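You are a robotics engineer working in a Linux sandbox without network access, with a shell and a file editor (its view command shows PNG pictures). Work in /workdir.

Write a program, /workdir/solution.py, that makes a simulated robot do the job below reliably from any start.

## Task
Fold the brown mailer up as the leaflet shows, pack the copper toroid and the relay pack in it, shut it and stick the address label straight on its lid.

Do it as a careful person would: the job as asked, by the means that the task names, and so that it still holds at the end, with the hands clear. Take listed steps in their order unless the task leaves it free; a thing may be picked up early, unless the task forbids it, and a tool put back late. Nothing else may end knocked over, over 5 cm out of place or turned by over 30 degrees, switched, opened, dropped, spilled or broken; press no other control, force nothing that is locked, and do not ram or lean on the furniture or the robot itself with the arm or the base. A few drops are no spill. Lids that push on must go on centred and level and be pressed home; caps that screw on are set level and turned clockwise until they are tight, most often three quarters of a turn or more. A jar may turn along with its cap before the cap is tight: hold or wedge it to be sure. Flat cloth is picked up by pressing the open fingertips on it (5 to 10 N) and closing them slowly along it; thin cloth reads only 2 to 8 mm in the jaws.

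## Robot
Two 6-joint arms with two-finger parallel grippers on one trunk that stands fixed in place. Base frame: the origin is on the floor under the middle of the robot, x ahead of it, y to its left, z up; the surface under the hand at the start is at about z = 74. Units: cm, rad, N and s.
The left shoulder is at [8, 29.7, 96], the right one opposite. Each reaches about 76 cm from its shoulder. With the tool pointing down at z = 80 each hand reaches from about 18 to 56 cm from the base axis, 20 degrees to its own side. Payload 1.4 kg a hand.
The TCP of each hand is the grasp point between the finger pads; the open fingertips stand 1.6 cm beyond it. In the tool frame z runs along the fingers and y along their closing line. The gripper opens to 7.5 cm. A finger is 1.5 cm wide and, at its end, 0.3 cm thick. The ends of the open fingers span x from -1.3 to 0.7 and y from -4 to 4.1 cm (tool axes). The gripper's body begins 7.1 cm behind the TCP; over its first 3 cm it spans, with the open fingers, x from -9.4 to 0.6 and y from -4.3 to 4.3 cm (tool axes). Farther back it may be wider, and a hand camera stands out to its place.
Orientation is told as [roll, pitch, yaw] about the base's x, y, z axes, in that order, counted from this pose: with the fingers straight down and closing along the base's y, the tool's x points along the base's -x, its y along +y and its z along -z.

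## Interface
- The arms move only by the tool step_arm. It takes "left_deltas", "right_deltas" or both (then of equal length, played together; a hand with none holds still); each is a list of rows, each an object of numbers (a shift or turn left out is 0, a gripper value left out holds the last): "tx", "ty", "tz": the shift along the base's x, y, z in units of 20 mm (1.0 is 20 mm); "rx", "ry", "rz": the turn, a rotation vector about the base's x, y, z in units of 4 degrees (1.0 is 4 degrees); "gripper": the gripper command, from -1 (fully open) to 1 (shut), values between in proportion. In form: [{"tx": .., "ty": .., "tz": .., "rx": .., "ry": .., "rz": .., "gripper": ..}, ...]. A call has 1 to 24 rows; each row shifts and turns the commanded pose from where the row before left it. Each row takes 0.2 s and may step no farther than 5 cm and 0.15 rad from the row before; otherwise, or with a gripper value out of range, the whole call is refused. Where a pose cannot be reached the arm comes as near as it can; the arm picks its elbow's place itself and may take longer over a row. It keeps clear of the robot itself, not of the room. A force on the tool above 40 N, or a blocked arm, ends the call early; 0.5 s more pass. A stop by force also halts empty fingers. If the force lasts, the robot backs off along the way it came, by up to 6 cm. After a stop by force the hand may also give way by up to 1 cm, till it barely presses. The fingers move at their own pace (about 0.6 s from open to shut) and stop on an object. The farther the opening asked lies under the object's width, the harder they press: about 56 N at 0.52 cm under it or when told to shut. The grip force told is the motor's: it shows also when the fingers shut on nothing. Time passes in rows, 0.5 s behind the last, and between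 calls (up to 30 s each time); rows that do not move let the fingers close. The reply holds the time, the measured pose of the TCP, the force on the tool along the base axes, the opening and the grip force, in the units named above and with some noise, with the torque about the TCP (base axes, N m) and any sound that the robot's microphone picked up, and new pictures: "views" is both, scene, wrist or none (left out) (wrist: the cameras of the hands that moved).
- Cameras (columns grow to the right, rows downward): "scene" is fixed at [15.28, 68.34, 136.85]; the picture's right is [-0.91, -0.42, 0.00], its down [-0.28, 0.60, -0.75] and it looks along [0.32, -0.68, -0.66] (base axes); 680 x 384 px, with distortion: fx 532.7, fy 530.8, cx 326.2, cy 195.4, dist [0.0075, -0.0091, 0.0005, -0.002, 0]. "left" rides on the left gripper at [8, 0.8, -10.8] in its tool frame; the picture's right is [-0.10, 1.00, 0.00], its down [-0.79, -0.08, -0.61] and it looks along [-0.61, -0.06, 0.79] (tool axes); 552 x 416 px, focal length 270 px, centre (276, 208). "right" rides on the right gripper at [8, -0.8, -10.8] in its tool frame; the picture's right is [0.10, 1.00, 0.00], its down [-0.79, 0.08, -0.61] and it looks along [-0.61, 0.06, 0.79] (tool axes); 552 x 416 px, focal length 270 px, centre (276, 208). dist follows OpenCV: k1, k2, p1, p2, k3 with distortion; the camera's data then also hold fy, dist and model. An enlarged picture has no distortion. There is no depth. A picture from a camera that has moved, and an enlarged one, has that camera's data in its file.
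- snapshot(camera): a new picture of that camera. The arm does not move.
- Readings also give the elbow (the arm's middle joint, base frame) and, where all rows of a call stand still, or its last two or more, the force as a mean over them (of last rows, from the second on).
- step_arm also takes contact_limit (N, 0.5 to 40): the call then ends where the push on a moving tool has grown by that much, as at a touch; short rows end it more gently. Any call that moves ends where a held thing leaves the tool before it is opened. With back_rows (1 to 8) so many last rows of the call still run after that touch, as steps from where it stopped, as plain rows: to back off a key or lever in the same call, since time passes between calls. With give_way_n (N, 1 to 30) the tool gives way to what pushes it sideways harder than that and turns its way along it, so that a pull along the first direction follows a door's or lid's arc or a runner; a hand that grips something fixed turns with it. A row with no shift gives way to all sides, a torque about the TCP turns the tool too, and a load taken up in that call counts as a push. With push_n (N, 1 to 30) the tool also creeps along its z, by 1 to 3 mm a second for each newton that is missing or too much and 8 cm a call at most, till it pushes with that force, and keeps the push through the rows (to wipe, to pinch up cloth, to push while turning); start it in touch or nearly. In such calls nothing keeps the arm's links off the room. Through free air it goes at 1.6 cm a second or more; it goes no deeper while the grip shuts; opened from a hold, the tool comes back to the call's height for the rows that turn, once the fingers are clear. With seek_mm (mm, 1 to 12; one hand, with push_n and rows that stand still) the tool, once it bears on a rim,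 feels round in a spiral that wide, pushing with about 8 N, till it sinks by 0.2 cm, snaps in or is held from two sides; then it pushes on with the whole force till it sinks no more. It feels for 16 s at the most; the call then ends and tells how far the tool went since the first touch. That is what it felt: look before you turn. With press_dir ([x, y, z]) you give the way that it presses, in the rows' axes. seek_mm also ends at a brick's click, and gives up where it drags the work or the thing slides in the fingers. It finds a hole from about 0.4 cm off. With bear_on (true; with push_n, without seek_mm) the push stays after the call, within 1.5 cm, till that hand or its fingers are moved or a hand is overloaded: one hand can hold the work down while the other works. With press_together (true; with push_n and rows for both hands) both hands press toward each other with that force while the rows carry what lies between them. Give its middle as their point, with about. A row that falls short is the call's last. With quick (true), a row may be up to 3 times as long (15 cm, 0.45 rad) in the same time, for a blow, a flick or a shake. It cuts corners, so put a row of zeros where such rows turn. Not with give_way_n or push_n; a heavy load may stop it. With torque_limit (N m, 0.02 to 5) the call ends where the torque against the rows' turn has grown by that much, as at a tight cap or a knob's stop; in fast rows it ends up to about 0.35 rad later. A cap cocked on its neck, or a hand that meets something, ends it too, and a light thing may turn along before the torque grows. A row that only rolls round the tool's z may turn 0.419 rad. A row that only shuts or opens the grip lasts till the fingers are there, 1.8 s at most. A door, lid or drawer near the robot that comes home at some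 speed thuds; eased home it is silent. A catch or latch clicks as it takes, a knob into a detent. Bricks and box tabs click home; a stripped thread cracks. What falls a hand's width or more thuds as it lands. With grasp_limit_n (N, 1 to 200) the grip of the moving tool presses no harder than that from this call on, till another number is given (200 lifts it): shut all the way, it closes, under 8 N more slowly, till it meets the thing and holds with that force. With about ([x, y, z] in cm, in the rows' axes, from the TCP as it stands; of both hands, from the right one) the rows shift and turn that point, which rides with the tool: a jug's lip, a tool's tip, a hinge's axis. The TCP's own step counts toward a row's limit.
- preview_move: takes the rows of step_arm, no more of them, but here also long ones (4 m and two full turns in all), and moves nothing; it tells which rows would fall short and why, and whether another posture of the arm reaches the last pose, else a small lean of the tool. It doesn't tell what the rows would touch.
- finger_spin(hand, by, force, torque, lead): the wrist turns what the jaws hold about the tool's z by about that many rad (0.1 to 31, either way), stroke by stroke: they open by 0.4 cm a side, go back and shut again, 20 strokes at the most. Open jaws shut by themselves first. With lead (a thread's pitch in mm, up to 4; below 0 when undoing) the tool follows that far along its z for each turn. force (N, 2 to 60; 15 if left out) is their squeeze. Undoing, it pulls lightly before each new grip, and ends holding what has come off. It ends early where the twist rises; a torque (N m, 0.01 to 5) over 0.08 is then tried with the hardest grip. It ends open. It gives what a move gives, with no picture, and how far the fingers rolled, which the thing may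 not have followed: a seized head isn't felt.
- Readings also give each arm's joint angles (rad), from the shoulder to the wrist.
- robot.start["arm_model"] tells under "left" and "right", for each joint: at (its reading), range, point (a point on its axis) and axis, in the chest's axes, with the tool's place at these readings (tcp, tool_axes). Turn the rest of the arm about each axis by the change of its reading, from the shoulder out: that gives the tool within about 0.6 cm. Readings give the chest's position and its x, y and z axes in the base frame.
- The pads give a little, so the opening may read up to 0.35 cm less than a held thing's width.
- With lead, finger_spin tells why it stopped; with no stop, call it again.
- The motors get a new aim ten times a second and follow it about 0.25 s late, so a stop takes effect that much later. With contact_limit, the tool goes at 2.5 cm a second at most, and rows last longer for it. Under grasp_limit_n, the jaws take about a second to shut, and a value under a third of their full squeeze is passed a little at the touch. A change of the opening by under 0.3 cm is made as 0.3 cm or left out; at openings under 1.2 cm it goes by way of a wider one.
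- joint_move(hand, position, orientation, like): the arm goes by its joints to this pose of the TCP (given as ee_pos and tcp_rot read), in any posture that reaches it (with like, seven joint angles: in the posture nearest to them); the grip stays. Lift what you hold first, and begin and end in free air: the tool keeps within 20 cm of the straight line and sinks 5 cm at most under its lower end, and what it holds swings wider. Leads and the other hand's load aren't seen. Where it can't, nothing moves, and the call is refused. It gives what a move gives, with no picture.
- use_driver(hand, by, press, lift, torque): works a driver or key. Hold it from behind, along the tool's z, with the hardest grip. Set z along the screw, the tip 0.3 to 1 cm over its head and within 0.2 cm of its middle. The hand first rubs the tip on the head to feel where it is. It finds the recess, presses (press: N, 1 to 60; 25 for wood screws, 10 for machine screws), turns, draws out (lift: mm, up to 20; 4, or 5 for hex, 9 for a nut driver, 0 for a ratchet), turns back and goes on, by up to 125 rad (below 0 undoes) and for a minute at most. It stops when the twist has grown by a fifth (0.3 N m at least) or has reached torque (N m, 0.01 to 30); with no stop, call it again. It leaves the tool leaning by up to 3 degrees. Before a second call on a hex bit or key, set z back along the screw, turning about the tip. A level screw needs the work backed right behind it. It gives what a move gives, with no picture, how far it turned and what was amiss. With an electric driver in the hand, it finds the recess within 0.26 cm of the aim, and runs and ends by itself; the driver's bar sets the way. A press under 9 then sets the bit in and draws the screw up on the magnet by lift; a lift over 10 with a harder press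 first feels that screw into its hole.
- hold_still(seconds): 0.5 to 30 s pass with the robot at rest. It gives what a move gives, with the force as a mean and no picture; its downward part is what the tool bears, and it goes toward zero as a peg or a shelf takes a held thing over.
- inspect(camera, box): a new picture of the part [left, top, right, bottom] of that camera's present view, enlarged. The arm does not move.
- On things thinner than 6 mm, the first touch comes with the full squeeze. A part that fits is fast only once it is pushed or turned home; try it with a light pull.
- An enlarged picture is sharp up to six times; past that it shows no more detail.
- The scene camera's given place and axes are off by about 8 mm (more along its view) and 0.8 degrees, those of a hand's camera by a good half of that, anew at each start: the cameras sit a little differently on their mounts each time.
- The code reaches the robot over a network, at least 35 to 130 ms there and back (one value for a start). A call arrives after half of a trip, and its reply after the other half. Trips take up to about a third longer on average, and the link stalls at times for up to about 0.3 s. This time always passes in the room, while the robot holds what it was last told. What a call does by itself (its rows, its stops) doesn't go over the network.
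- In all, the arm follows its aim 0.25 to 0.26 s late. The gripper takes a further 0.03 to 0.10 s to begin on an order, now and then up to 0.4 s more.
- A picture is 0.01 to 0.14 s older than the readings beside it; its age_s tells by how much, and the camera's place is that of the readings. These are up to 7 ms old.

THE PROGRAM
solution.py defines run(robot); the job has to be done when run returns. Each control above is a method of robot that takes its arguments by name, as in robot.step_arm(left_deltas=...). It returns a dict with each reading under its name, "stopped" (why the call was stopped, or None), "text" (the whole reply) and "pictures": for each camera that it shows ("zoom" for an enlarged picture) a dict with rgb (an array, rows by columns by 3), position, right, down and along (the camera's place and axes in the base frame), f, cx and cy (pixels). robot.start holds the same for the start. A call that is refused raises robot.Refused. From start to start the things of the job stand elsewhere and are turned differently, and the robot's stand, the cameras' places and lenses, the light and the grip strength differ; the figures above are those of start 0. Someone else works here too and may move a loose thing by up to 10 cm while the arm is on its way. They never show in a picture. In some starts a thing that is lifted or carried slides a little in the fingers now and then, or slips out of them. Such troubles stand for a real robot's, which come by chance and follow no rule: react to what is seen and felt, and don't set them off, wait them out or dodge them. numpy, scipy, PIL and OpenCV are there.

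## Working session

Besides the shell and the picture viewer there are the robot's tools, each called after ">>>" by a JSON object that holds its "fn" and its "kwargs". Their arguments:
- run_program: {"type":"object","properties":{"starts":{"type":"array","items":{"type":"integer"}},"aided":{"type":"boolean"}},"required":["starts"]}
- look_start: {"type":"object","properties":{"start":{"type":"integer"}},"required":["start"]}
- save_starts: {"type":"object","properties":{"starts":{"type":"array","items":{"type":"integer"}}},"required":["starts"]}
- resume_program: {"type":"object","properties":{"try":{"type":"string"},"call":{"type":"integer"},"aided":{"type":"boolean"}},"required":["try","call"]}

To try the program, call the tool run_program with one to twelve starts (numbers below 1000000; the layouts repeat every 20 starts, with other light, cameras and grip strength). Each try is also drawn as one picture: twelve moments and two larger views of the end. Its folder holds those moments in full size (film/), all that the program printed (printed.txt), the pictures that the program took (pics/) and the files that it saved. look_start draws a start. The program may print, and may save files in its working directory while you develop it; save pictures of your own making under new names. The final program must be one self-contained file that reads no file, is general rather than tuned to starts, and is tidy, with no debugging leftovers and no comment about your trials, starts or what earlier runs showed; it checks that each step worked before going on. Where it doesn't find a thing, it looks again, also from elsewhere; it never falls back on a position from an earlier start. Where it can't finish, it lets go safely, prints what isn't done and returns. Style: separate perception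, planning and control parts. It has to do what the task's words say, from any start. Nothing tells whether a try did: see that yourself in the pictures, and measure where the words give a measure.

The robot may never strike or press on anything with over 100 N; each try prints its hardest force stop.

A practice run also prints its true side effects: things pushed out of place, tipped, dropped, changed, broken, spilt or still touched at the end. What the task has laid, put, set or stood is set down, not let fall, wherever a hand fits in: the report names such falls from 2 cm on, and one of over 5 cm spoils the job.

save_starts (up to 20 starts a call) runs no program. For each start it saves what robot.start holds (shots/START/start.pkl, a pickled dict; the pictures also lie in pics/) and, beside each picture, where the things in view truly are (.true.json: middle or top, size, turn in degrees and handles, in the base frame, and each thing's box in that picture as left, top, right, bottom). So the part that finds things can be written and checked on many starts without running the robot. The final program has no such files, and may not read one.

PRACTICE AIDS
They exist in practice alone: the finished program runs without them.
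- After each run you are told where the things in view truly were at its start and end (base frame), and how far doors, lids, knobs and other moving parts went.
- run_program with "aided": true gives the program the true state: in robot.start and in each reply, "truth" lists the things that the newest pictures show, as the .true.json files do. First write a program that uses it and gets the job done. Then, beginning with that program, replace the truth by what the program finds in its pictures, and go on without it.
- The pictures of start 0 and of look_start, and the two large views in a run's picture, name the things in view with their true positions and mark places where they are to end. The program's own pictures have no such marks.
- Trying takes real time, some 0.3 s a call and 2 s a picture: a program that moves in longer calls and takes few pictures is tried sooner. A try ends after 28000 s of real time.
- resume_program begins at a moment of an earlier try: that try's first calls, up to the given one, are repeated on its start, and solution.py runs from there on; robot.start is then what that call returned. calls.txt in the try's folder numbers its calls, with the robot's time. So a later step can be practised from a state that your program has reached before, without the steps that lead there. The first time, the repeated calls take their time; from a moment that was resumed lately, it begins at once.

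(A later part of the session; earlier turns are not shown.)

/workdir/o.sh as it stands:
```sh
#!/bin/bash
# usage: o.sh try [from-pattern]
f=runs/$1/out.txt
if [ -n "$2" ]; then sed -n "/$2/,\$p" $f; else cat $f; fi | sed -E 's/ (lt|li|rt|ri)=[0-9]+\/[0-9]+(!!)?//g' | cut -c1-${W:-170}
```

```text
truly, parts that move: brown mailer left inner wall turns from 90 (shut) to 0 (open) degrees: -0 at the start, -0 to 0.1 on the way, 0.1 at the end; brown mailer left wall top turns from 90 (shut) to 0 (open) degrees: -0 at the start, -0.1 to -0 on the way, -0.1 at the end; brown mailer left outer wall turns from 90 (shut) to 0 (open) degrees: -0 at the start, -0 to 2.1 on the way, 0.2 at the end; brown mailer left front ear turns from 90 (shut) to 0 (open) degrees: -0 at the start, -3.2 to 0.3 on the way, -0.7 at the end; brown mailer left back ear turns from 90 (shut) to 0 (open) degrees: 0 at the start, 0 to 0.3 on the way, 0.3 at the end; brown mailer right wall top turns from 90 (shut) to 0 (open) degrees: -0 at the start, -0.2 to 9.6 on the way, 9.6 at the end; brown mailer right inner wall turns from 90 (shut) to 0 (open) degrees: 0 at the start, 0 to 8.5 on the way, 8.5 at the end; brown mailer right outer wall turns from 90 (shut) to 0 (open) degrees: -0 at the start, -0 to 3.4 on the way, 3.3 at the end

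start 104: the program ran to its end; ended at 354 s after 217 calls; force stops 1, the hardest at 40 N; side effects: none; picture: runs/134_start104/film.png
truly, at the start (base frame, cm): brown mailer middle [28.0, 1.7, 74.1], turned -69.0 degrees; copper toroid middle [41.0, 26.6, 74.8], turned -108.0 degrees; brown mailer inside top [28.4, 1.8, 74.3], turned -69.0 degrees; relay pack middle [39.5, 42.8, 74.8], turned -5.0 degrees; address label middle [45.9, -28.7, 81.6], turned -71.0 degrees; brown mailer front wall middle [21.2, -1.0, 74.1], turned to 0.0 degrees (shut 90.0, open 0.0); brown mailer right front ear middle [25.0, -10.7, 74.1], turned to -0.0 degrees (shut 90.0, open 0.0); brown mailer right outer wall middle [32.2, -9.2, 74.1], turned to -0.0 degrees (shut 90.0, open 0.0); brown mailer right wall top middle [33.3, -12.1, 74.1], turned to -0.0 degrees (shut 90.0, open 0.0); brown mailer left back ear middle [30.9, 14.0, 74.1], turned to 0.0 degrees (shut 90.0, open 0.0); brown mailer left inner wall middle [21.5, 18.3, 74.1], turned to -0.0 degrees (shut 90.0, open 0.0); brown mailer left lid wing middle [38.0, 15.9, 74.1], turned to 0.0 degrees (shut 90.0, open 0.0); brown mailer back wall middle [34.9, 4.3, 74.1], turned to -0.0 degrees (shut 90.0, open 0.0); brown mailer right back ear middle [38.5, -5.5, 74.1], turned to 0.0 degrees (shut 90.0, open 0.0); brown mailer left wall top middle [22.6, 15.4, 74.1], turned to -0.0 degrees (shut 90.0, open 0.0); brown mailer right inner wall middle [34.4, -15.0, 74.1], turned to -0.0 degrees (shut 90.0, open 0.0)
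truly, at the end (base frame, cm): brown mailer middle [34.8, -1.3, 74.2], turned -126.0 degrees; copper toroid middle [41.0, 26.6, 74.8], turned -108.0 degrees; brown mailer inside top [35.1, -1.5, 74.3], turned -126.0 degrees; relay pack middle [39.5, 42.8, 74.8], turned -5.0 degrees; address label middle [45.9, -28.7, 81.6], turned -71.0 degrees; label feeder middle [51.3, -26.8, 77.7], turned -71.0 degrees; brown mailer left front ear middle [36.1, 10.7, 76.4], turned to 0.3 degrees (shut 90.0, open 0.0); brown mailer right lid wing middle [40.8, -17.6, 74.2], turned to 0.3 degrees (shut 90.0, open 0.0); brown mailer left inner wall middle [45.3, 13.2, 74.2], turned to -0.1 degrees (shut 90.0, open 0.0); brown mailer right back ear middle [34.4, -13.9, 74.2], turned to 0.2 degrees (shut 90.0, open 0.0); brown mailer left wall top middle [43.5, 10.7, 74.2], turned to -0.1 degrees (shut 90.0, open 0.0); brown mailer left outer wall middle [41.6, 8.2, 74.2], turned to 0.4 degrees (shut 90.0, open 0.0); brown mailer lid middle [46.5, -9.8, 74.2], turned to 0.0 degrees (shut 90.0, open 0.0); brown mailer tuck flap middle [52.0, -13.8, 74.2], turned to -0.0 degrees (shut 90.0, open 0.0); brown mailer right wall top middle [26.0, -13.2, 74.2], turned to -0.0 degrees (shut 90.0, open 0.0); brown mailer right inner wall middle [24.2, -15.7, 74.2], turned to -0.1 degrees (shut 90.0, open 0.0)
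truly, parts that move: brown mailer front wall turns from 90 (shut) to 0 (open) degrees: 0 at the start, 0 to 101 on the way, 58.5 at the end; brown mailer right front ear turns from 90 (shut) to 0 (open) degrees: -0 at the start, -0 to -0 on the way, 0 at the end; brown mailer right outer wall turns from 90 (shut) to 0 (open) degrees: -0 at the start, -0 to 1 on the way, 0.5 at the end; brown mailer right wall top turns from 90 (shut) to 0 (open) degrees: -0 at the start, -0 to 0.2 on the way, -0 at the end; brown mailer left back ear turns from 90 (shut) to 0 (open) degrees: 0 at the start, 0 to 0.5 on the way, 0.5 at the end; brown mailer left inner wall turns from 90 (shut) to 0 (open) degrees: -0 at the start, -0.1 to -0 on the way, -0.1 at the end; brown mailer left lid wing turns from 90 (shut) to 0 (open) degrees: 0 at the start, 0 to 0.3 on the way, 0.3 at the end; brown mailer back wall turns from 90 (shut) to 0 (open) degrees: -0 at the start, -0 to 4.1 on the way, 0 at the end

start 105: the program ran to its end; ended at 362 s after 204 calls; force stops 0; side effects: order front is still touched; picture: runs/134_start105/film.png
truly, at the start (base frame, cm): brown mailer middle [42.9, 6.6, 74.1], turned -85.0 degrees; copper toroid middle [46.2, 35.8, 74.8], turned 150.0 degrees; brown mailer inside top [43.3, 6.7, 74.3], turned -85.0 degrees; relay pack middle [58.9, 34.9, 74.8], turned 101.0 degrees; address label middle [47.5, -33.1, 81.6], turned -98.0 degrees; brown mailer left inner wall middle [41.2, 24.4, 74.1], turned to -0.0 degrees (shut 90.0, open 0.0); brown mailer left wall top middle [41.5, 21.4, 74.1], turned to -0.0 degrees (shut 90.0, open 0.0); brown mailer left front ear middle [34.8, 16.3, 74.1], turned to -0.0 degrees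 (shut 90.0, open 0.0); brown mailer left outer wall middle [41.8, 18.2, 74.1], turned to -0.0 degrees (shut 90.0, open 0.0); brown mailer right front ear middle [36.8, -4.5, 74.1], turned to -0.0 degrees (shut 90.0, open 0.0); brown mailer front wall middle [35.6, 5.9, 74.1], turned to 0.0 degrees (shut 90.0, open 0.0); brown mailer left back ear middle [49.1, 17.7, 74.1], turned to 0.0 degrees (shut 90.0, open 0.0); brown mailer right outer wall middle [44.0, -5.0, 74.1], turned to -0.0 degrees (shut 90.0, open 0.0); brown mailer right wall top middle [44.3, -8.1, 74.1], turned to -0.0 degrees (shut 90.0, open 0.0); brown mailer right inner wall middle [44.6, -11.1, 74.1], turned to -0.0 degrees (shut 90.0, open 0.0); brown mailer left lid wing middle [56.5, 17.7, 74.1], turned to 0.0 degrees (shut 90.0, open 0.0)
truly, at the end (base frame, cm): brown mailer middle [40.1, 35.2, 84.7], turned -13.0 degrees; copper toroid middle [46.1, 35.9, 74.8], turned 149.0 degrees; brown mailer inside top [40.2, 35.5, 84.8], turned -13.0 degrees; relay pack middle [34.2, 40.8, 74.8], turned 20.0 degrees; address label middle [47.5, -33.1, 81.6], turned -98.0 degrees; brown mailer left front ear middle [32.7, 32.0, 93.3], turned to -0.8 degrees (shut 90.0, open 0.0); brown mailer front wall middle [40.8, 30.2, 87.0], turned to 84.4 degrees (shut 90.0, open 0.0); brown mailer left outer wall middle [31.2, 37.2, 91.9], turned to 0.4 degrees (shut 90.0, open 0.0); brown mailer left wall top middle [28.8, 37.7, 93.9], turned to -0.0 degrees (shut 90.0, open 0.0); brown mailer left inner wall middle [26.5, 38.3, 95.8], turned to -0.0 degrees (shut 90.0, open 0.0); brown mailer left back ear middle [34.1, 43.8, 91.7], turned to 0.3 degrees (shut 90.0, open 0.0); brown mailer back wall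 middle [42.1, 42.1, 85.3], turned to 19.5 degrees (shut 90.0, open 0.0); brown mailer right front ear middle [48.6, 28.3, 80.4], turned to -3.0 degrees (shut 90.0, open 0.0); brown mailer left lid wing middle [37.5, 50.1, 93.0], turned to 0.3 degrees (shut 90.0, open 0.0); brown mailer lid middle [45.0, 48.5, 87.0], turned to 0.1 degrees (shut 90.0, open 0.0); brown mailer right outer wall middle [49.1, 33.1, 77.6], turned to 3.3 degrees (shut 90.0, open 0.0)
truly, parts that move: brown mailer left inner wall turns from 90 (shut) to 0 (open) degrees: -0 at the start, -0 to -0 on the way, -0 at the end; brown mailer left wall top turns from 90 (shut) to 0 (open) degrees: -0 at the start, -0 to -0 on the way, -0 at the end; brown mailer left front ear turns from 90 (shut) to 0 (open) degrees: -0 at the start, -3.5 to -0 on the way, -0.8 at the end; brown mailer left outer wall turns from 90 (shut) to 0 (open) degrees: -0 at the start, -0 to 2.2 on the way, 0.4 at the end; brown mailer right front ear turns from 90 (shut) to 0 (open) degrees: -0 at the start, -3.5 to -0 on the way, -3 at the end; brown mailer front wall turns from 90 (shut) to 0 (open) degrees: 0 at the start, 0 to 136.3 on the way, 84.4 at the end; brown mailer left back ear turns from 90 (shut) to 0 (open) degrees: 0 at the start, 0 to 0.4 on the way, 0.3 at the end; brown mailer right outer wall turns from 90 (shut) to 0 (open) degrees: -0 at the start, -1.1 to 3.3 on the way, 3.3 at the end

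start 106: the program ran to its end; ended at 535 s after 282 calls; force stops 0; side effects: order front is still touched; picture: runs/134_start106/film.png
truly, at the start (base frame, cm): brown mailer middle [40.5, -18.6, 74.1], turned -122.0 degrees; copper toroid middle [39.6, 15.6, 74.8], turned -147.0 degrees; brown mailer inside top [40.9, -18.8, 74.3], turned -122.0 degrees; relay pack middle [51.1, 12.3, 74.8], turned -7.0 degrees; address label middle [59.3, -41.1, 81.6], turned -88.0 degrees; brown mailer right front ear middle [28.9, -23.6, 74.1], turned to -0.0 degrees (shut 90.0, open 0.0); brown mailer right outer wall middle [34.3, -28.5, 74.1], turned to -0.0 degrees (shut 90.0, open 0.0); brown mailer right wall top middle [32.7, -31.1, 74.1], turned to -0.0 degrees (shut 90.0, open 0.0); brown mailer right inner wall middle [31.1, -33.7, 74.1], turned to -0.0 degrees (shut 90.0, open 0.0); brown mailer front wall middle [34.3, -14.7, 74.1], turned to 0.0 degrees (shut 90.0, open 0.0); brown mailer right back ear middle [41.1, -31.3, 74.1], turned to 0.0 degrees (shut 90.0, open 0.0); brown mailer back wall middle [46.8, -22.5, 74.1], turned to -0.0 degrees (shut 90.0, open 0.0); brown mailer right lid wing middle [47.7, -34.6, 74.1], turned to 0.0 degrees (shut 90.0, open 0.0); brown mailer left front ear middle [40.0, -5.9, 74.1], turned to -0.0 degrees (shut 90.0, open 0.0); brown mailer lid middle [52.9, -26.4, 74.1], turned to -0.0 degrees (shut 90.0, open 0.0); brown mailer left outer wall middle [46.7, -8.7, 74.1], turned to -0.0 degrees (shut 90.0, open 0.0)
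truly, at the end (base frame, cm): brown mailer middle [40.4, -34.7, 85.4], turned -166.0 degrees; brown mailer inside top [40.6, -35.1, 85.5], turned -166.0 degrees; relay pack middle [37.1, 35.1, 74.8], turned 1.0 degrees; address label middle [59.3, -41.1, 81.5], turned -88.0 degrees; brown mailer right front ear middle [33.2, -31.6, 94.2], turned to -0.7 degrees (shut 90.0, open 0.0); brown mailer front wall middle [41.1, -29.6, 87.7], turned to 84.0 degrees (shut 90.0, open 0.0); brown mailer right outer wall middle [31.7, -36.9, 92.7], turned to -0.2 degrees (shut 90.0, open 0.0); brown mailer right wall top middle [29.3, -37.5, 94.7], turned to -0.0 degrees (shut 90.0, open 0.0); brown mailer right back ear middle [34.7, -43.4, 92.5], turned to 0.1 degrees (shut 90.0, open 0.0); brown mailer right inner wall middle [27.0, -38.1, 96.6], turned to 0.2 degrees (shut 90.0, open 0.0); brown mailer back wall middle [42.7, -41.5, 86.0], turned to 21.9 degrees (shut 90.0, open 0.0); brown mailer left front ear middle [48.9, -27.7, 81.0], turned to -0.3 degrees (shut 90.0, open 0.0); brown mailer left outer wall middle [49.3, -32.5, 78.1], turned to 3.3 degrees (shut 90.0, open 0.0); brown mailer lid middle [45.8, -47.7, 87.8], turned to 0.1 degrees (shut 90.0, open 0.0); brown mailer left back ear middle [50.4, -39.4, 79.3], turned to 0.9 degrees (shut 90.0, open 0.0); brown mailer left wall top middle [51.8, -31.8, 76.3], turned to 8.0 degrees (shut 90.0, open 0.0)
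truly, parts that move: brown mailer right front ear turns from 90 (shut) to 0 (open) degrees: -0 at the start, -4 to 0.3 on the way, -0.7 at the end; brown mailer right outer wall turns from 90 (shut) to 0 (open) degrees: -0 at the start, -0.2 to 2.6 on the way, -0.2 at the end; brown mailer right wall top turns from 90 (shut) to 0 (open) degrees: -0 at the start, -0 to 0.4 on the way, -0 at the end; brown mailer right inner wall turns from 90 (shut) to 0 (open) degrees: -0 at the start, -0 to 0.3 on the way, 0.2 at the end; brown mailer front wall turns from 90 (shut) to 0 (open) degrees: 0 at the start, 0 to 136.7 on the way, 84 at the end; brown mailer right back ear turns from 90 (shut) to 0 (open) degrees: 0 at the start, 0 to 0.1 on the way, 0.1 at the end; brown mailer back wall turns from 90 (shut) to 0 (open) degrees: -0 at the start, -0.1 to 45.8 on the way, 21.9 at the end; brown mailer right lid wing turns from 90 (shut) to 0 (open) degrees: 0 at the start, 0 to 0.1 on the way, 0.1 at the end

start 107: the program ran to its end; ended at 558 s after 290 calls; force stops 0; side effects: order front is still touched; order right front ear is still touched; picture: runs/134_start107/film.png
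truly, at the start (base frame, cm): brown mailer middle [36.9, -14.9, 74.1], turned 33.0 degrees; copper toroid middle [31.6, 25.6, 74.8], turned -70.0 degrees; brown mailer inside top [36.7, -14.6, 74.3], turned 33.0 degrees; relay pack middle [42.2, 24.0, 74.8], turned -156.0 degrees; address label middle [40.9, -35.9, 81.6], turned -113.0 degrees; brown mailer left front ear middle [32.1, -26.7, 74.1], turned to -0.0 degrees (shut 90.0, open 0.0); brown mailer left outer wall middle [27.2, -21.3, 74.1], turned to -0.0 degrees (shut 90.0, open 0.0); brown mailer left wall top middle [24.5, -23.0, 74.1], turned to -0.0 degrees (shut 90.0, open 0.0); brown mailer front wall middle [40.9, -21.1, 74.1], turned to 0.0 degrees (shut 90.0, open 0.0); brown mailer right lid wing middle [37.2, 2.5, 74.1], turned to 0.0 degrees (shut 90.0, open 0.0); brown mailer tuck flap middle [25.3, 3.0, 74.1], turned to -0.0 degrees (shut 90.0, open 0.0); brown mailer left inner wall middle [22.0, -24.6, 74.1], turned to -0.0 degrees (shut 90.0, open 0.0); brown mailer left back ear middle [24.3, -14.6, 74.1], turned to 0.0 degrees (shut 90.0, open 0.0); brown mailer lid middle [29.0, -2.7, 74.1], turned to -0.0 degrees (shut 90.0, open 0.0); brown mailer back wall middle [32.9, -8.8, 74.1], turned to -0.0 degrees (shut 90.0, open 0.0); brown mailer right back ear middle [41.8, -3.2, 74.1], turned to 0.0 degrees (shut 90.0, open 0.0)
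truly, at the end (base frame, cm): brown mailer middle [41.7, -31.5, 86.1], turned -160.0 degrees; copper toroid middle [25.9, 42.0, 74.8], turned -96.0 degrees; brown mailer inside top [42.0, -31.7, 86.3], turned -160.0 degrees; relay pack middle [38.3, 44.5, 74.8], turned 180.0 degrees; address label middle [40.9, -35.9, 81.6], turned -113.0 degrees; brown mailer right front ear middle [33.5, -29.7, 93.8], turned to -3.8 degrees (shut 90.0, open 0.0); brown mailer right outer wall middle [33.3, -34.5, 93.5], turned to 0.5 degrees (shut 90.0, open 0.0); brown mailer right wall top middle [31.0, -35.3, 95.5], turned to -0.1 degrees (shut 90.0, open 0.0); brown mailer front wall middle [41.2, -27.0, 87.3], turned to 106.3 degrees (shut 90.0, open 0.0); brown mailer right inner wall middle [28.8, -36.1, 97.5], turned to -0.0 degrees (shut 90.0, open 0.0); brown mailer right back ear middle [38.1, -39.5, 95.1], turned to 0.5 degrees (shut 90.0, open 0.0); brown mailer back wall middle [45.8, -36.8, 88.5], turned to 28.3 degrees (shut 90.0, open 0.0); brown mailer right lid wing middle [43.5, -43.1, 98.5], turned to 0.5 degrees (shut 90.0, open 0.0); brown mailer lid middle [50.5, -40.6, 92.3], turned to 0.7 degrees (shut 90.0, open 0.0); brown mailer left front ear middle [48.6, -24.2, 80.5], turned to -4.0 degrees (shut 90.0, open 0.0); brown mailer left outer wall middle [50.3, -28.3, 78.8], turned to 3.8 degrees (shut 90.0, open 0.0)
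truly, parts that move: brown mailer left front ear turns from 90 (shut) to 0 (open) degrees: -0 at the start, -4 to 0.9 on the way, -4 at the end; brown mailer left outer wall turns from 90 (shut) to 0 (open) degrees: -0 at the start, -0 to 4.8 on the way, 3.8 at the end; brown mailer left wall top turns from 90 (shut) to 0 (open) degrees: -0 at the start, -0 to 1.3 on the way, 1.3 at the end; brown mailer front wall turns from 90 (shut) to 0 (open) degrees: 0 at the start, 0 to 106.3 on the way, 106.3 at the end; brown mailer right lid wing turns from 90 (shut) to 0 (open) degrees: 0 at the start, 0 to 0.6 on the way, 0.5 at the end; brown mailer tuck flap turns from 90 (shut) to 0 (open) degrees: -0 at the start, -0 to 0.5 on the way, 0.5 at the end; brown mailer left inner wall turns from 90 (shut) to 0 (open) degrees: -0 at the start, -0 to -0 on the way, -0 at the end; brown mailer left back ear turns from 90 (shut) to 0 (open) degrees: 0 at the start, 0 to 0.5 on the way, 0.4 at the end

start 111: the program ran to its end; ended at 419 s after 224 calls; force stops 0; side effects: order front is still touched; order does not stay where it was left; picture: runs/134_start111/film.png
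truly, at the start (base frame, cm): brown mailer middle [21.6, 0.2, 74.1], turned -94.0 degrees; copper toroid middle [52.8, 14.5, 74.8], turned -104.0 degrees; brown mailer inside top [22.0, 0.2, 74.3], turned -94.0 degrees; relay pack middle [43.4, 32.5, 74.8], turned -103.0 degrees; address label middle [43.9, -39.9, 81.6], turned -58.0 degrees; brown mailer right back ear middle [28.0, -10.8, 74.1], turned to 0.0 degrees (shut 90.0, open 0.0); brown mailer left back ear middle [29.6, 10.0, 74.1], turned to 0.0 degrees (shut 90.0, open 0.0); brown mailer right lid wing middle [35.4, -10.6, 74.1], turned to 0.0 degrees (shut 90.0, open 0.0); brown mailer left lid wing middle [36.8, 8.7, 74.1], turned to 0.0 degrees (shut 90.0, open 0.0); brown mailer left inner wall middle [23.0, 18.0, 74.1], turned to -0.0 degrees (shut 90.0, open 0.0); brown mailer left wall top middle [22.8, 14.9, 74.1], turned to -0.0 degrees (shut 90.0, open 0.0); brown mailer left outer wall middle [22.5, 11.8, 74.1], turned to -0.0 degrees (shut 90.0, open 0.0); brown mailer right outer wall middle [20.7, -11.4, 74.1], turned to -0.0 degrees (shut 90.0, open 0.0); brown mailer right wall top middle [20.5, -14.6, 74.1], turned to -0.0 degrees (shut 90.0, open 0.0); brown mailer right inner wall middle [20.3, -17.6, 74.1], turned to -0.0 degrees (shut 90.0, open 0.0); brown mailer back wall middle [29.0, -0.4, 74.1], turned to -0.0 degrees (shut 90.0, open 0.0)
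truly, at the end (base frame, cm): brown mailer middle [45.5, -26.6, 83.2], turned -158.0 degrees; copper toroid middle [35.9, 38.4, 74.8], turned -104.0 degrees; brown mailer inside top [45.5, -26.9, 82.9], turned -158.0 degrees; relay pack middle [43.4, 32.5, 74.8], turned -103.0 degrees; address label middle [43.9, -39.9, 81.6], turned -58.0 degrees; brown mailer right front ear middle [37.4, -28.1, 92.7], turned to -0.6 degrees (shut 90.0, open 0.0); brown mailer front wall middle [46.7, -24.4, 89.9], turned to 23.6 degrees (shut 90.0, open 0.0); brown mailer right lid wing middle [40.4, -35.5, 90.4], turned to 1.4 degrees (shut 90.0, open 0.0); brown mailer right outer wall middle [35.1, -30.8, 86.5], turned to 0.2 degrees (shut 90.0, open 0.0); brown mailer lid middle [49.1, -32.0, 87.7], turned to 0.8 degrees (shut 90.0, open 0.0); brown mailer right wall top middle [32.4, -32.0, 87.4], turned to -0.1 degrees (shut 90.0, open 0.0); brown mailer tuck flap middle [51.8, -34.3, 93.5], turned to 0.3 degrees (shut 90.0, open 0.0); brown mailer right back ear middle [36.8, -33.3, 84.3], turned to 0.3 degrees (shut 90.0, open 0.0); brown mailer back wall middle [46.2, -29.6, 81.6], turned to 129.9 degrees (shut 90.0, open 0.0); brown mailer right inner wall middle [29.6, -33.1, 88.2], turned to 0.1 degrees (shut 90.0, open 0.0); brown mailer left front ear middle [55.9, -20.6, 86.9], turned to -1.0 degrees (shut 90.0, open 0.0)
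truly, parts that move: brown mailer right back ear turns from 90 (shut) to 0 (open) degrees: 0 at the start, 0 to 0.7 on the way, 0.3 at the end; brown mailer left back ear turns from 90 (shut) to 0 (open) degrees: 0 at the start, 0 to 0.8 on the way, 0.7 at the end; brown mailer right lid wing turns from 90 (shut) to 0 (open) degrees: 0 at the start, 0 to 1.4 on the way, 1.4 at the end; brown mailer left lid wing turns from 90 (shut) to 0 (open) degrees: 0 at the start, 0 to 0.5 on the way, 0.5 at the end; brown mailer left inner wall turns from 90 (shut) to 0 (open) degrees: -0 at the start, -0.8 to 0.2 on the way, -0.8 at the end; brown mailer left wall top turns from 90 (shut) to 0 (open) degrees: -0 at the start, -1.1 to -0 on the way, -1.1 at the end; brown mailer left outer wall turns from 90 (shut) to 0 (open) degrees: -0 at the start, -0.9 to 3.4 on the way, -0.9 at the end; brown mailer right outer wall turns from 90 (shut) to 0 (open) degrees: -0 at the start, -0 to 1.6 on the way, 0.2 at the end

start 113: the program ran to its end; ended at 447 s after 233 calls; force stops 0; side effects: order front is still touched; picture: runs/134_start113/film.png
truly, at the start (base frame, cm): brown mailer middle [27.1, -6.3, 74.1], turned -87.0 degrees; copper toroid middle [36.2, 21.5, 74.8], turned -39.0 degrees; brown mailer inside top [27.5, -6.3, 74.3], turned -87.0 degrees; relay pack middle [49.9, 8.3, 74.8], turned 79.0 degrees; address label middle [43.1, -32.5, 81.6], turned -77.0 degrees; brown mailer right back ear middle [34.8, -16.5, 74.1], turned to 0.0 degrees (shut 90.0, open 0.0); brown mailer left wall top middle [26.4, 8.4, 74.1], turned to -0.0 degrees (shut 90.0, open 0.0); brown mailer left inner wall middle [26.3, 11.5, 74.1], turned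 to -0.0 degrees (shut 90.0, open 0.0); brown mailer left back ear middle [33.8, 4.4, 74.1], turned to 0.0 degrees (shut 90.0, open 0.0); brown mailer left outer wall middle [26.6, 5.3, 74.1], turned to -0.0 degrees (shut 90.0, open 0.0); brown mailer right lid wing middle [42.0, -15.4, 74.1], turned to 0.0 degrees (shut 90.0, open 0.0); brown mailer right outer wall middle [27.6, -18.0, 74.1], turned to -0.0 degrees (shut 90.0, open 0.0); brown mailer right wall top middle [27.8, -21.1, 74.1], turned to -0.0 degrees (shut 90.0, open 0.0); brown mailer right inner wall middle [27.9, -24.2, 74.1], turned to -0.0 degrees (shut 90.0, open 0.0); brown mailer back wall middle [34.5, -6.0, 74.1], turned to -0.0 degrees (shut 90.0, open 0.0); brown mailer left lid wing middle [41.2, 4.0, 74.1], turned to 0.0 degrees (shut 90.0, open 0.0)
truly, at the end (base frame, cm): brown mailer middle [43.0, -32.2, 86.9], turned -162.0 degrees; brown mailer inside top [43.2, -32.6, 87.1], turned -162.0 degrees; address label middle [43.1, -32.5, 81.6], turned -77.0 degrees; brown mailer right front ear middle [33.7, -30.3, 93.9], turned to -0.9 degrees (shut 90.0, open 0.0); brown mailer front wall middle [42.8, -27.4, 89.6], turned to 86.5 degrees (shut 90.0, open 0.0); brown mailer right outer wall middle [33.0, -35.4, 92.0], turned to 0.4 degrees (shut 90.0, open 0.0); brown mailer right wall top middle [30.3, -36.3, 93.3], turned to -0.2 degrees (shut 90.0, open 0.0); brown mailer right inner wall middle [27.7, -37.1, 94.7], turned to 0.3 degrees (shut 90.0, open 0.0); brown mailer right back ear middle [36.5, -41.7, 92.1], turned to 0.3 degrees (shut 90.0, open 0.0); brown mailer back wall middle [45.5, -39.0, 87.7], turned to 21.5 degrees (shut 90.0, open 0.0); brown mailer left front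 ear middle [51.7, -24.6, 85.0], turned to -0.9 degrees (shut 90.0, open 0.0); brown mailer left outer wall middle [53.1, -29.0, 82.1], turned to 3.4 degrees (shut 90.0, open 0.0); brown mailer lid middle [48.6, -45.1, 89.9], turned to 0.2 degrees (shut 90.0, open 0.0); label feeder middle [48.6, -31.2, 77.7], turned -77.0 degrees; brown mailer left back ear middle [54.4, -36.0, 83.2], turned to 1.0 degrees (shut 90.0, open 0.0); brown mailer left wall top middle [55.9, -28.2, 80.9], turned to 0.5 degrees (shut 90.0, open 0.0)
truly, parts that move: brown mailer right back ear turns from 90 (shut) to 0 (open) degrees: 0 at the start, 0 to 0.4 on the way, 0.3 at the end; brown mailer left wall top turns from 90 (shut) to 0 (open) degrees: -0 at the start, -0.1 to 0.9 on the way, 0.5 at the end; brown mailer left inner wall turns from 90 (shut) to 0 (open) degrees: -0 at the start, -0 to 0.1 on the way, 0 at the end; brown mailer left back ear turns from 90 (shut) to 0 (open) degrees: 0 at the start, 0 to 1 on the way, 1 at the end; brown mailer left outer wall turns from 90 (shut) to 0 (open) degrees: -0 at the start, -2.3 to 3.4 on the way, 3.4 at the end; brown mailer right lid wing turns from 90 (shut) to 0 (open) degrees: 0 at the start, 0 to 0.1 on the way, 0.1 at the end; brown mailer right outer wall turns from 90 (shut) to 0 (open) degrees: -0 at the start, -0.1 to 2.2 on the way, 0.4 at the end; brown mailer right wall top turns from 90 (shut) to 0 (open) degrees: -0 at the start, -0.3 to -0 on the way, -0.2 at the end

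start 134: the program ran to its end; ended at 371 s after 206 calls; force stops 0; side effects: order front is still touched; picture: runs/134_start134/film.png
truly, at the start (base frame, cm): brown mailer middle [38.2, 2.4, 74.1], turned -85.0 degrees; copper toroid middle [48.5, 26.3, 74.8], turned 20.0 degrees; brown mailer inside top [38.6, 2.4, 74.3], turned -85.0 degrees; relay pack middle [32.5, 27.2, 74.8], turned -124.0 degrees; address label middle [57.9, -29.0, 81.6], turned -109.0 degrees; brown mailer right front ear middle [32.0, -8.7, 74.1], turned to -0.0 degrees (shut 90.0, open 0.0); brown mailer right wall top middle [39.5, -12.4, 74.1], turned to -0.0 degrees (shut 90.0, open 0.0); brown mailer right outer wall middle [39.3, -9.2, 74.1], turned to -0.0 degrees (shut 90.0, open 0.0); brown mailer right inner wall middle [39.8, -15.4, 74.1], turned to -0.0 degrees (shut 90.0, open 0.0); brown mailer front wall middle [31.0, 1.7, 74.1], turned to 0.0 degrees (shut 90.0, open 0.0); brown mailer left front ear middle [30.2, 12.1, 74.1], turned to -0.0 degrees (shut 90.0, open 0.0); brown mailer right back ear middle [46.3, -7.4, 74.1], turned to 0.0 degrees (shut 90.0, open 0.0); brown mailer left wall top middle [36.9, 17.1, 74.1], turned to -0.0 degrees (shut 90.0, open 0.0); brown mailer left outer wall middle [37.2, 14.0, 74.1], turned to -0.0 degrees (shut 90.0, open 0.0); brown mailer left inner wall middle [36.7, 20.1, 74.1], turned to -0.0 degrees (shut 90.0, open 0.0); brown mailer back wall middle [45.6, 3.0, 74.1], turned to -0.0 degrees (shut 90.0, open 0.0)
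truly, at the end (base frame, cm): brown mailer middle [40.0, 34.1, 85.3], turned -15.0 degrees; copper toroid middle [48.5, 26.3, 74.8], turned 20.0 degrees; brown mailer inside top [40.1, 34.5, 85.4], turned -15.0 degrees; relay pack middle [34.7, 34.6, 74.8], turned -179.0 degrees; address label middle [57.9, -29.0, 81.6], turned -109.0 degrees; brown mailer left front ear middle [32.7, 31.2, 94.1], turned to -0.7 degrees (shut 90.0, open 0.0); brown mailer front wall middle [40.6, 29.1, 87.5], turned to 84.5 degrees (shut 90.0, open 0.0); brown mailer left outer wall middle [31.3, 36.4, 92.7], turned to 0.4 degrees (shut 90.0, open 0.0); brown mailer left wall top middle [28.9, 37.0, 94.7], turned to -0.1 degrees (shut 90.0, open 0.0); brown mailer left back ear middle [34.4, 42.8, 92.5], turned to 0.3 degrees (shut 90.0, open 0.0); brown mailer left inner wall middle [26.7, 37.6, 96.7], turned to -0.0 degrees (shut 90.0, open 0.0); brown mailer back wall middle [42.3, 40.9, 85.9], turned to 24.2 degrees (shut 90.0, open 0.0); brown mailer right front ear middle [48.3, 27.0, 80.8], turned to -2.8 degrees (shut 90.0, open 0.0); brown mailer left lid wing middle [38.4, 48.8, 94.2], turned to 0.1 degrees (shut 90.0, open 0.0); brown mailer right outer wall middle [48.7, 31.8, 78.0], turned to 3.3 degrees (shut 90.0, open 0.0); brown mailer lid middle [45.6, 46.9, 88.0], turned to 0.3 degrees (shut 90.0, open 0.0)
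truly, parts that move: brown mailer right front ear turns from 90 (shut) to 0 (open) degrees: -0 at the start, -6.4 to -0 on the way, -2.8 at the end; brown mailer right wall top turns from 90 (shut) to 0 (open) degrees: -0 at the start, -0.1 to -0 on the way, -0.1 at the end; brown mailer right outer wall turns from 90 (shut) to 0 (open) degrees: -0 at the start, -0 to 3.3 on the way, 3.3 at the end; brown mailer right inner wall turns from 90 (shut) to 0 (open) degrees: -0 at the start, -0.1 to -0 on the way, -0.1 at the end; brown mailer front wall turns from 90 (shut) to 0 (open) degrees: 0 at the start, 0 to 137.8 on the way, 84.5 at the end; brown mailer left front ear turns from 90 (shut) to 0 (open) degrees: -0 at the start, -6.4 to 0.1 on the way, -0.7 at the end; brown mailer right back ear turns from 90 (shut) to 0 (open) degrees: 0 at the start, 0 to 0.5 on the way, 0.5 at the end; brown mailer left wall top turns from 90 (shut) to 0 (open) degrees: -0 at the start, -0.1 to -0 on the way, -0.1 at the end

start 115: the program ran to its end; ended at 523 s after 285 calls; force stops 0; side effects: order front is still touched; picture: runs/134_start115/film.png
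truly, at the start (base frame, cm): brown mailer middle [34.5, -11.0, 74.1], turned -91.0 degrees; copper toroid middle [55.3, 6.2, 74.8], turned -60.0 degrees; brown mailer inside top [34.9, -11.0, 74.3], turned -91.0 degrees; relay pack middle [46.5, 23.6, 74.8], turned 26.0 degrees; address label middle [54.0, -36.1, 81.6], turned -58.0 degrees; brown mailer left inner wall middle [34.7, 6.9, 74.1], turned to -0.0 degrees (shut 90.0, open 0.0); brown mailer left wall top middle [34.7, 3.8, 74.1], turned to -0.0 degrees (shut 90.0, open 0.0); brown mailer left outer wall middle [34.6, 0.7, 74.1], turned to -0.0 degrees (shut 90.0, open 0.0); brown mailer left front ear middle [27.4, -0.4, 74.1], turned to -0.0 degrees (shut 90.0, open 0.0); brown mailer left back ear middle [41.8, -0.7, 74.1], turned to 0.0 degrees (shut 90.0, open 0.0); brown mailer right front ear middle [27.1, -21.3, 74.1], turned to -0.0 degrees (shut 90.0, open 0.0); brown mailer front wall middle [27.1, -10.9, 74.1], turned to 0.0 degrees (shut 90.0, open 0.0); brown mailer left lid wing middle [49.1, -1.5, 74.1], turned to 0.0 degrees (shut 90.0, open 0.0); brown mailer right outer wall middle [34.3, -22.6, 74.1], turned to -0.0 degrees (shut 90.0, open 0.0); brown mailer right wall top middle [34.2, -25.8, 74.1], turned to -0.0 degrees (shut 90.0, open 0.0); brown mailer back wall middle [41.8, -11.1, 74.1], turned to -0.0 degrees (shut 90.0, open 0.0)
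truly, at the end (base frame, cm): brown mailer middle [40.9, 33.1, 84.7], turned -15.0 degrees; brown mailer inside top [41.0, 33.5, 84.8], turned -15.0 degrees; relay pack middle [36.3, 33.4, 74.8], turned -1.0 degrees; address label middle [54.0, -36.1, 81.6], turned -58.0 degrees; brown mailer left front ear middle [33.3, 30.2, 93.3], turned to -0.3 degrees (shut 90.0, open 0.0); brown mailer front wall middle [41.4, 28.1, 86.9], turned to 84.4 degrees (shut 90.0, open 0.0); brown mailer left outer wall middle [32.0, 35.5, 91.8], turned to 0.2 degrees (shut 90.0, open 0.0); brown mailer left wall top middle [29.6, 36.1, 93.8], turned to -0.1 degrees (shut 90.0, open 0.0); brown mailer left inner wall middle [27.3, 36.7, 95.7], turned to -0.1 degrees (shut 90.0, open 0.0); brown mailer left back ear middle [35.2, 41.9, 91.7], turned to 0.3 degrees (shut 90.0, open 0.0); brown mailer back wall middle [43.2, 40.0, 85.3], turned to 22.3 degrees (shut 90.0, open 0.0); brown mailer right front ear middle [49.2, 25.9, 80.4], turned to -2.9 degrees (shut 90.0, open 0.0); brown mailer left lid wing middle [39.1, 48.0, 93.3], turned to 0.2 degrees (shut 90.0, open 0.0); brown mailer lid middle [46.5, 46.0, 87.4], turned to 0.9 degrees (shut 90.0, open 0.0); brown mailer right outer wall middle [49.8, 30.8, 77.6], turned to 3.3 degrees (shut 90.0, open 0.0); brown mailer right back ear middle [51.1, 37.7, 78.9], turned to 0.5 degrees (shut 90.0, open 0.0)
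truly, parts that move: brown mailer left inner wall turns from 90 (shut) to 0 (open) degrees: -0 at the start, -0.1 to -0 on the way, -0.1 at the end; brown mailer left wall top turns from 90 (shut) to 0 (open) degrees: -0 at the start, -0.1 to -0 on the way, -0.1 at the end; brown mailer left outer wall turns from 90 (shut) to 0 (open) degrees: -0 at the start, -0 to 2.2 on the way, 0.2 at the end; brown mailer left front ear turns from 90 (shut) to 0 (open) degrees: -0 at the start, -4.8 to -0 on the way, -0.3 at the end; brown mailer left back ear turns from 90 (shut) to 0 (open) degrees: 0 at the start, 0 to 0.4 on the way, 0.3 at the end; brown mailer right front ear turns from 90 (shut) to 0 (open) degrees: -0 at the start, -4.8 to -0 on the way, -2.9 at the end; brown mailer front wall turns from 90 (shut) to 0 (open) degrees: 0 at the start, 0 to 137 on the way, 84.4 at the end; brown mailer left lid wing turns from 90 (shut) to 0 (open) degrees: 0 at the start, 0 to 0.3 on the way, 0.2 at the end

start 117: the program ran to its end; ended at 462 s after 248 calls; force stops 0; side effects: order front is still touched; picture: runs/134_start117/film.png
truly, at the start (base frame, cm): brown mailer middle [32.1, 3.1, 74.1], turned -99.0 degrees; copper toroid middle [60.8, 12.6, 74.8], turned -39.0 degrees; brown mailer inside top [32.5, 3.0, 74.3], turned -99.0 degrees; relay pack middle [38.3, 34.7, 74.8], turned -48.0 degrees; address label middle [38.1, -37.2, 81.6], turned -107.0 degrees; brown mailer right outer wall middle [30.3, -8.5, 74.1], turned to -0.0 degrees (shut 90.0, open 0.0); brown mailer right wall top middle [29.9, -11.6, 74.1], turned to -0.0 degrees (shut 90.0, open 0.0); brown mailer right back ear middle [37.6, -8.4, 74.1],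 turned to 0.0 degrees (shut 90.0, open 0.0); brown mailer right inner wall middle [29.4, -14.6, 74.1], turned to -0.0 degrees (shut 90.0, open 0.0); brown mailer right front ear middle [23.4, -6.2, 74.1], turned to -0.0 degrees (shut 90.0, open 0.0); brown mailer right lid wing middle [45.0, -8.7, 74.1], turned to 0.0 degrees (shut 90.0, open 0.0); brown mailer back wall middle [39.4, 1.9, 74.1], turned to -0.0 degrees (shut 90.0, open 0.0); brown mailer left front ear middle [26.6, 14.5, 74.1], turned to -0.0 degrees (shut 90.0, open 0.0); brown mailer front wall middle [24.9, 4.1, 74.1], turned to -0.0 degrees (shut 90.0, open 0.0); brown mailer left wall top middle [34.3, 17.7, 74.1], turned to -0.0 degrees (shut 90.0, open 0.0); brown mailer left outer wall middle [33.8, 14.6, 74.1], turned to -0.0 degrees (shut 90.0, open 0.0)
truly, at the end (base frame, cm): brown mailer middle [42.2, -33.2, 86.3], turned -164.0 degrees; copper toroid middle [46.8, 40.4, 74.8], turned -11.0 degrees; brown mailer inside top [42.5, -33.5, 86.5], turned -164.0 degrees; relay pack middle [38.3, 34.7, 74.8], turned -48.0 degrees; address label middle [38.1, -37.2, 81.6], turned -107.0 degrees; brown mailer right front ear middle [33.8, -30.8, 93.8], turned to -0.4 degrees (shut 90.0, open 0.0); brown mailer front wall middle [42.0, -28.5, 87.7], turned to 100.7 degrees (shut 90.0, open 0.0); brown mailer right outer wall middle [33.2, -35.7, 93.2], turned to 0.4 degrees (shut 90.0, open 0.0); brown mailer right wall top middle [30.8, -36.4, 95.1], turned to -0.1 degrees (shut 90.0, open 0.0); brown mailer right back ear middle [37.4, -41.3, 94.7], turned to 0.4 degrees (shut 90.0, open 0.0); brown mailer right inner wall middle [28.5, -37.0, 96.9], turned to 0.1 degrees (shut 90.0,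 open 0.0); brown mailer back wall middle [45.6, -39.1, 88.5], turned to 23.7 degrees (shut 90.0, open 0.0); brown mailer right lid wing middle [42.1, -46.0, 97.8], turned to 0.3 degrees (shut 90.0, open 0.0); brown mailer left front ear middle [50.0, -26.2, 81.4], turned to -1.5 degrees (shut 90.0, open 0.0); brown mailer lid middle [49.7, -43.9, 92.0], turned to 0.0 degrees (shut 90.0, open 0.0); brown mailer left outer wall middle [51.3, -30.6, 79.5], turned to 3.2 degrees (shut 90.0, open 0.0)
truly, parts that move: brown mailer right outer wall turns from 90 (shut) to 0 (open) degrees: -0 at the start, -0 to 2.7 on the way, 0.4 at the end; brown mailer right wall top turns from 90 (shut) to 0 (open) degrees: -0 at the start, -0.2 to -0 on the way, -0.1 at the end; brown mailer right back ear turns from 90 (shut) to 0 (open) degrees: 0 at the start, 0 to 0.5 on the way, 0.4 at the end; brown mailer right inner wall turns from 90 (shut) to 0 (open) degrees: -0 at the start, -0 to 0.3 on the way, 0.1 at the end; brown mailer right front ear turns from 90 (shut) to 0 (open) degrees: -0 at the start, -0.5 to 0.1 on the way, -0.4 at the end; brown mailer right lid wing turns from 90 (shut) to 0 (open) degrees: 0 at the start, 0 to 0.4 on the way, 0.3 at the end; brown mailer back wall turns from 90 (shut) to 0 (open) degrees: -0 at the start, -0 to 49.4 on the way, 23.7 at the end; brown mailer left front ear turns from 90 (shut) to 0 (open) degrees: -0 at the start, -1.5 to 0.1 on the way, -1.5 at the end
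```

```bash
cd /workdir; W=220 ./o.sh 134_start105 'TASK back' | head -60; for s in 104 111 107; do echo == $s; tail -25 runs/134_start$s/out.txt | cut -c1-200; done
```

```text
TASK back call 140 t 236 real 257 cpu 32
  move [ 43.5   6.2 -85.6] -> [ 37.5   0.  -92. ]
  look[144] box [ 43.5   6.2 -85.6] err [ 0.3 -0.4 -0.6] rfe=-1/1
  obs[154] box [ 38.    0.3 -91.1] err [ 0.2 -0.4 -1.1] front=80/79 lfe=-1/1 ri=0/-2 rfe=-1/1
  look[157] box [ 38.    0.3 -91.1] err [ 0.2 -0.4 -1.1] lfe=-1/1
  look[161] box [ 38.2   0.2 -90.6] err [ 0.  -0.6 -0.6] lfe=-1/1
     tilted[164] l tip [-3.   1.1  8.8] w 0.26 f [-14.1, -0.1, 0.3]  front=94 back=43 ro=3
looking: the mailer was not found again
     trouble: front=59 back=19 ['<lambda>', '_', 'observe']
looking: a place is out of reach
     trouble: front=56 back=19 ['<lambda>', '_', 'observe', 'overview', 'travel']
Not done: a place is out of reach
     trouble: front=56 back=19 ['work', 'review', '<lambda>', '_', 'observe', 'overview', 'travel']
== 104
     trouble: front=58 ['fold_back', 'stroke', 'prepare']
  obs[178] box [  34.7   -0.3 -125. ] err [-0.1  1.   1. ] front=58/61 rbe=0/4
TASK back call 178 t 305 real 428 cpu 80
back: there is no room for the hands
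     trouble: front=58 ['fold_back', 'stroke', 'prepare']
  obs[185] box [  34.7   -0.3 -125. ] err [-0.1  1.   1. ] front=58/61 lt=0/-2 rbe=0/3
TASK back call 185 t 314 real 456 cpu 86
back: there is no room for the hands
     trouble: front=58 ['fold_back', 'stroke', 'prepare']
  obs[192] box [  34.7   -0.3 -125. ] err [-0.1  1.   1. ] front=58/61 lt=0/-2 rbe=0/3
TASK back call 192 t 323 real 481 cpu 92
back: there is no room for the hands
     trouble: front=58 ['fold_back', 'stroke', 'prepare']
  obs[199] box [  34.7   -0.3 -125. ] err [-0.1  1.   1. ] front=58/61 lt=0/-3 rbe=0/4
TASK back call 199 t 331 real 498 cpu 97
back: there is no room for the hands
     trouble: front=58 ['fold_back', 'stroke', 'prepare']
  obs[206] box [  34.7   -0.3 -125. ] err [-0.1  1.   1. ] front=58/61 lt=0/-3 rbe=0/4
TASK back call 206 t 340 real 519 cpu 102
back: there is no room for the hands
     trouble: front=58 ['fold_back', 'stroke', 'prepare']
  obs[213] box [  34.7   -0.3 -125. ] err [-0.1  1.   1. ] front=58/61 lt=0/-3 li=0/2 rbe=0/4
TASK back call 213 t 347 real 535 cpu 107
Not done: back: it did not work out in several tries
     trouble: front=58 ['work']
== 111
  look[104] box [ 33.6   3.4 -93.1] err [-1.2 -0.5 -1.1] 
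     catch[110] l tip [-3.3 -7.4  0.5] w 5.95 f [-2.1, 0.5, 17.4] attempt 0 press 16.1 squeeze 7.8 
     rolled[112] l tip [-3.3 -6.9  1.4] w 5.22 f [-5.6, 1.9, 16.5]  front=32
  obs[119] box [ 33.7   3.4 -93.2] err [-1.3 -0.5 -1.2] front=13/12
TASK front call 119 t 177 real 200 cpu 27
  look[121] box [ 33.7   3.4 -93.1] err [-1.3 -0.5 -1.1] 
     catch[128] l tip [-3.1 -7.6  0.6] w 5.20 f [-2.6, 0.6, 17.2] attempt 0 press 14.3 squeeze 15.8 
     rolled[130] l tip [-3.1 -6.8  1.5] w 5.08 f [-3.0, -1.4, 16.3]  front=45
  obs[137] box [ 33.7   3.4 -93. ] err [-1.3 -0.5 -1. ] front=23/22
TASK front call 137 t 212 real 231 cpu 29
     at[140] l tip [-6.6 -7.6  3.8] w 0.00 f [-8.8, 3.7, -0.8] angle 60.0 lag [0.3 0.3 0.1] 
     at[141] l tip [-6.6 -4.8  4.8] w 0.00 f [-9.1, 3.3, 3.4] angle 96.0 lag [ 0.3 -0.3  0.4] 
     at[142] l tip [-6.7 -2.8  4. ] w 0.00 f [-8.6, 1.5, 4.1] angle 123.0 lag [ 0.2 -0.2  0.2] 
     at[143] l tip [-6.6 -1.7  3.2] w 0.00 f [-9.7, 4.6, 7.5] angle 143.0 lag [ 0.3 -0.2  0.3] 
  obs[150] box [ 33.7   3.3 -93.4] err [-1.3 -0.6 -1.4] front=81/79 ri=0/-3 rfe=0/2
TASK back call 150 t 242 real 260 cpu 32
  look[153] box [ 33.7   3.3 -93.4] err [-1.3 -0.6 -1.4] rfe=0/2
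  look[157] box [ 33.8   3.2 -94.2] err [-1.3 -0.6 -1.2] rfe=0/2
     tilted[160] r tip [3.3 2.1 8.9] w 0.25 f [-12.4, -0.9, -0.3]  front=94 lo=3 back=49
looking: the mailer was not found again
     trouble: front=55 back=23 ['<lambda>', '_', 'observe']
looking: the mailer was not found again
     trouble: front=-32 back=120 lid=6 ['<lambda>', '_', 'observe']
Not done: the mailer was not found again
     trouble: front=-11 back=85 ['work', 'review', '<lambda>', '_', 'observe']
== 107
  obs[172] box [ 37.1   1.7 -47.6] err [0.8 0.8 1.4] front=4/4
TASK front call 172 t 299 real 344 cpu 54
  look[174] box [ 37.1   1.7 -47.6] err [0.8 0.8 1.4] 
     catch[181] l tip [-3.7 -7.5  0.4] w 5.27 f [3.5, -5.5, 16.1] attempt 3 press 14.2 squeeze 15.6 
     rolled[183] l tip [-3.7 -6.8  1.4] w 5.21 f [-5.4, 1.7, 16.2]  front=37
  obs[190] box [ 37.1   1.6 -47.5] err [0.8 0.7 1.5] front=16/15 lfe=0/3
TASK front call 190 t 333 real 384 cpu 57
     at[193] r tip [ 4.7 -8.3  3.9] w 0.00 f [-7.3, -8.5, -0.3] angle 60.0 lag [-0.3 -0.4 -0.1] 
     at[194] r tip [ 4.6 -6.9  4.8] w 0.00 f [-10.4, -9.4, 3.4] angle 96.0 lag [-0.3 -2.5  0.1] 
     at[195] r tip [4.9 1.7 5.3] w 0.00 f [-5.5, -5.1, 1.1] angle 123.0 lag [-0.1  4.2  1.3] 
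     at[196] r tip [ 4.8 -1.3  2.3] w 0.00 f [-6.8, -5.1, 0.8] angle 143.0 lag [-0.1 -0.  -0.7] 
  obs[203] box [ 37.1   1.7 -47.4] err [0.8 0.8 1.6] front=61/61
TASK back call 203 t 365 real 420 cpu 60
  move [ 37.1   1.7 -47.4] -> [ 37.5  12.  -92. ]
  look[207] box [ 37.1   1.7 -47.4] err [0.8 0.8 1.6] 
  obs[217] box [ 37.8  12.  -92.8] err [0.5 0.9 1.2] front=61/61
  look[221] box [ 37.8  12.  -92.8] err [0.5 0.9 1.2] 
  look[223] box [ 37.6  12.1 -93.8] err [0.6 0.9 1.2] 
     tilted[226] r tip [3.  2.6 9.3] w 0.25 f [-10.9, -3.3, 1.0]  front=89 back=55 lo=3
looking: the mailer was not found again
     trouble: front=38 back=35 ['<lambda>', '_', 'observe']
looking: the mailer was not found again
     trouble: rfe=7 front=36 back=36 lo=3 ['<lambda>', '_', 'observe']
Not done: the mailer was not found again
     trouble: front=37 back=28 ['work', 'review', '<lambda>', '_', 'observe']
```

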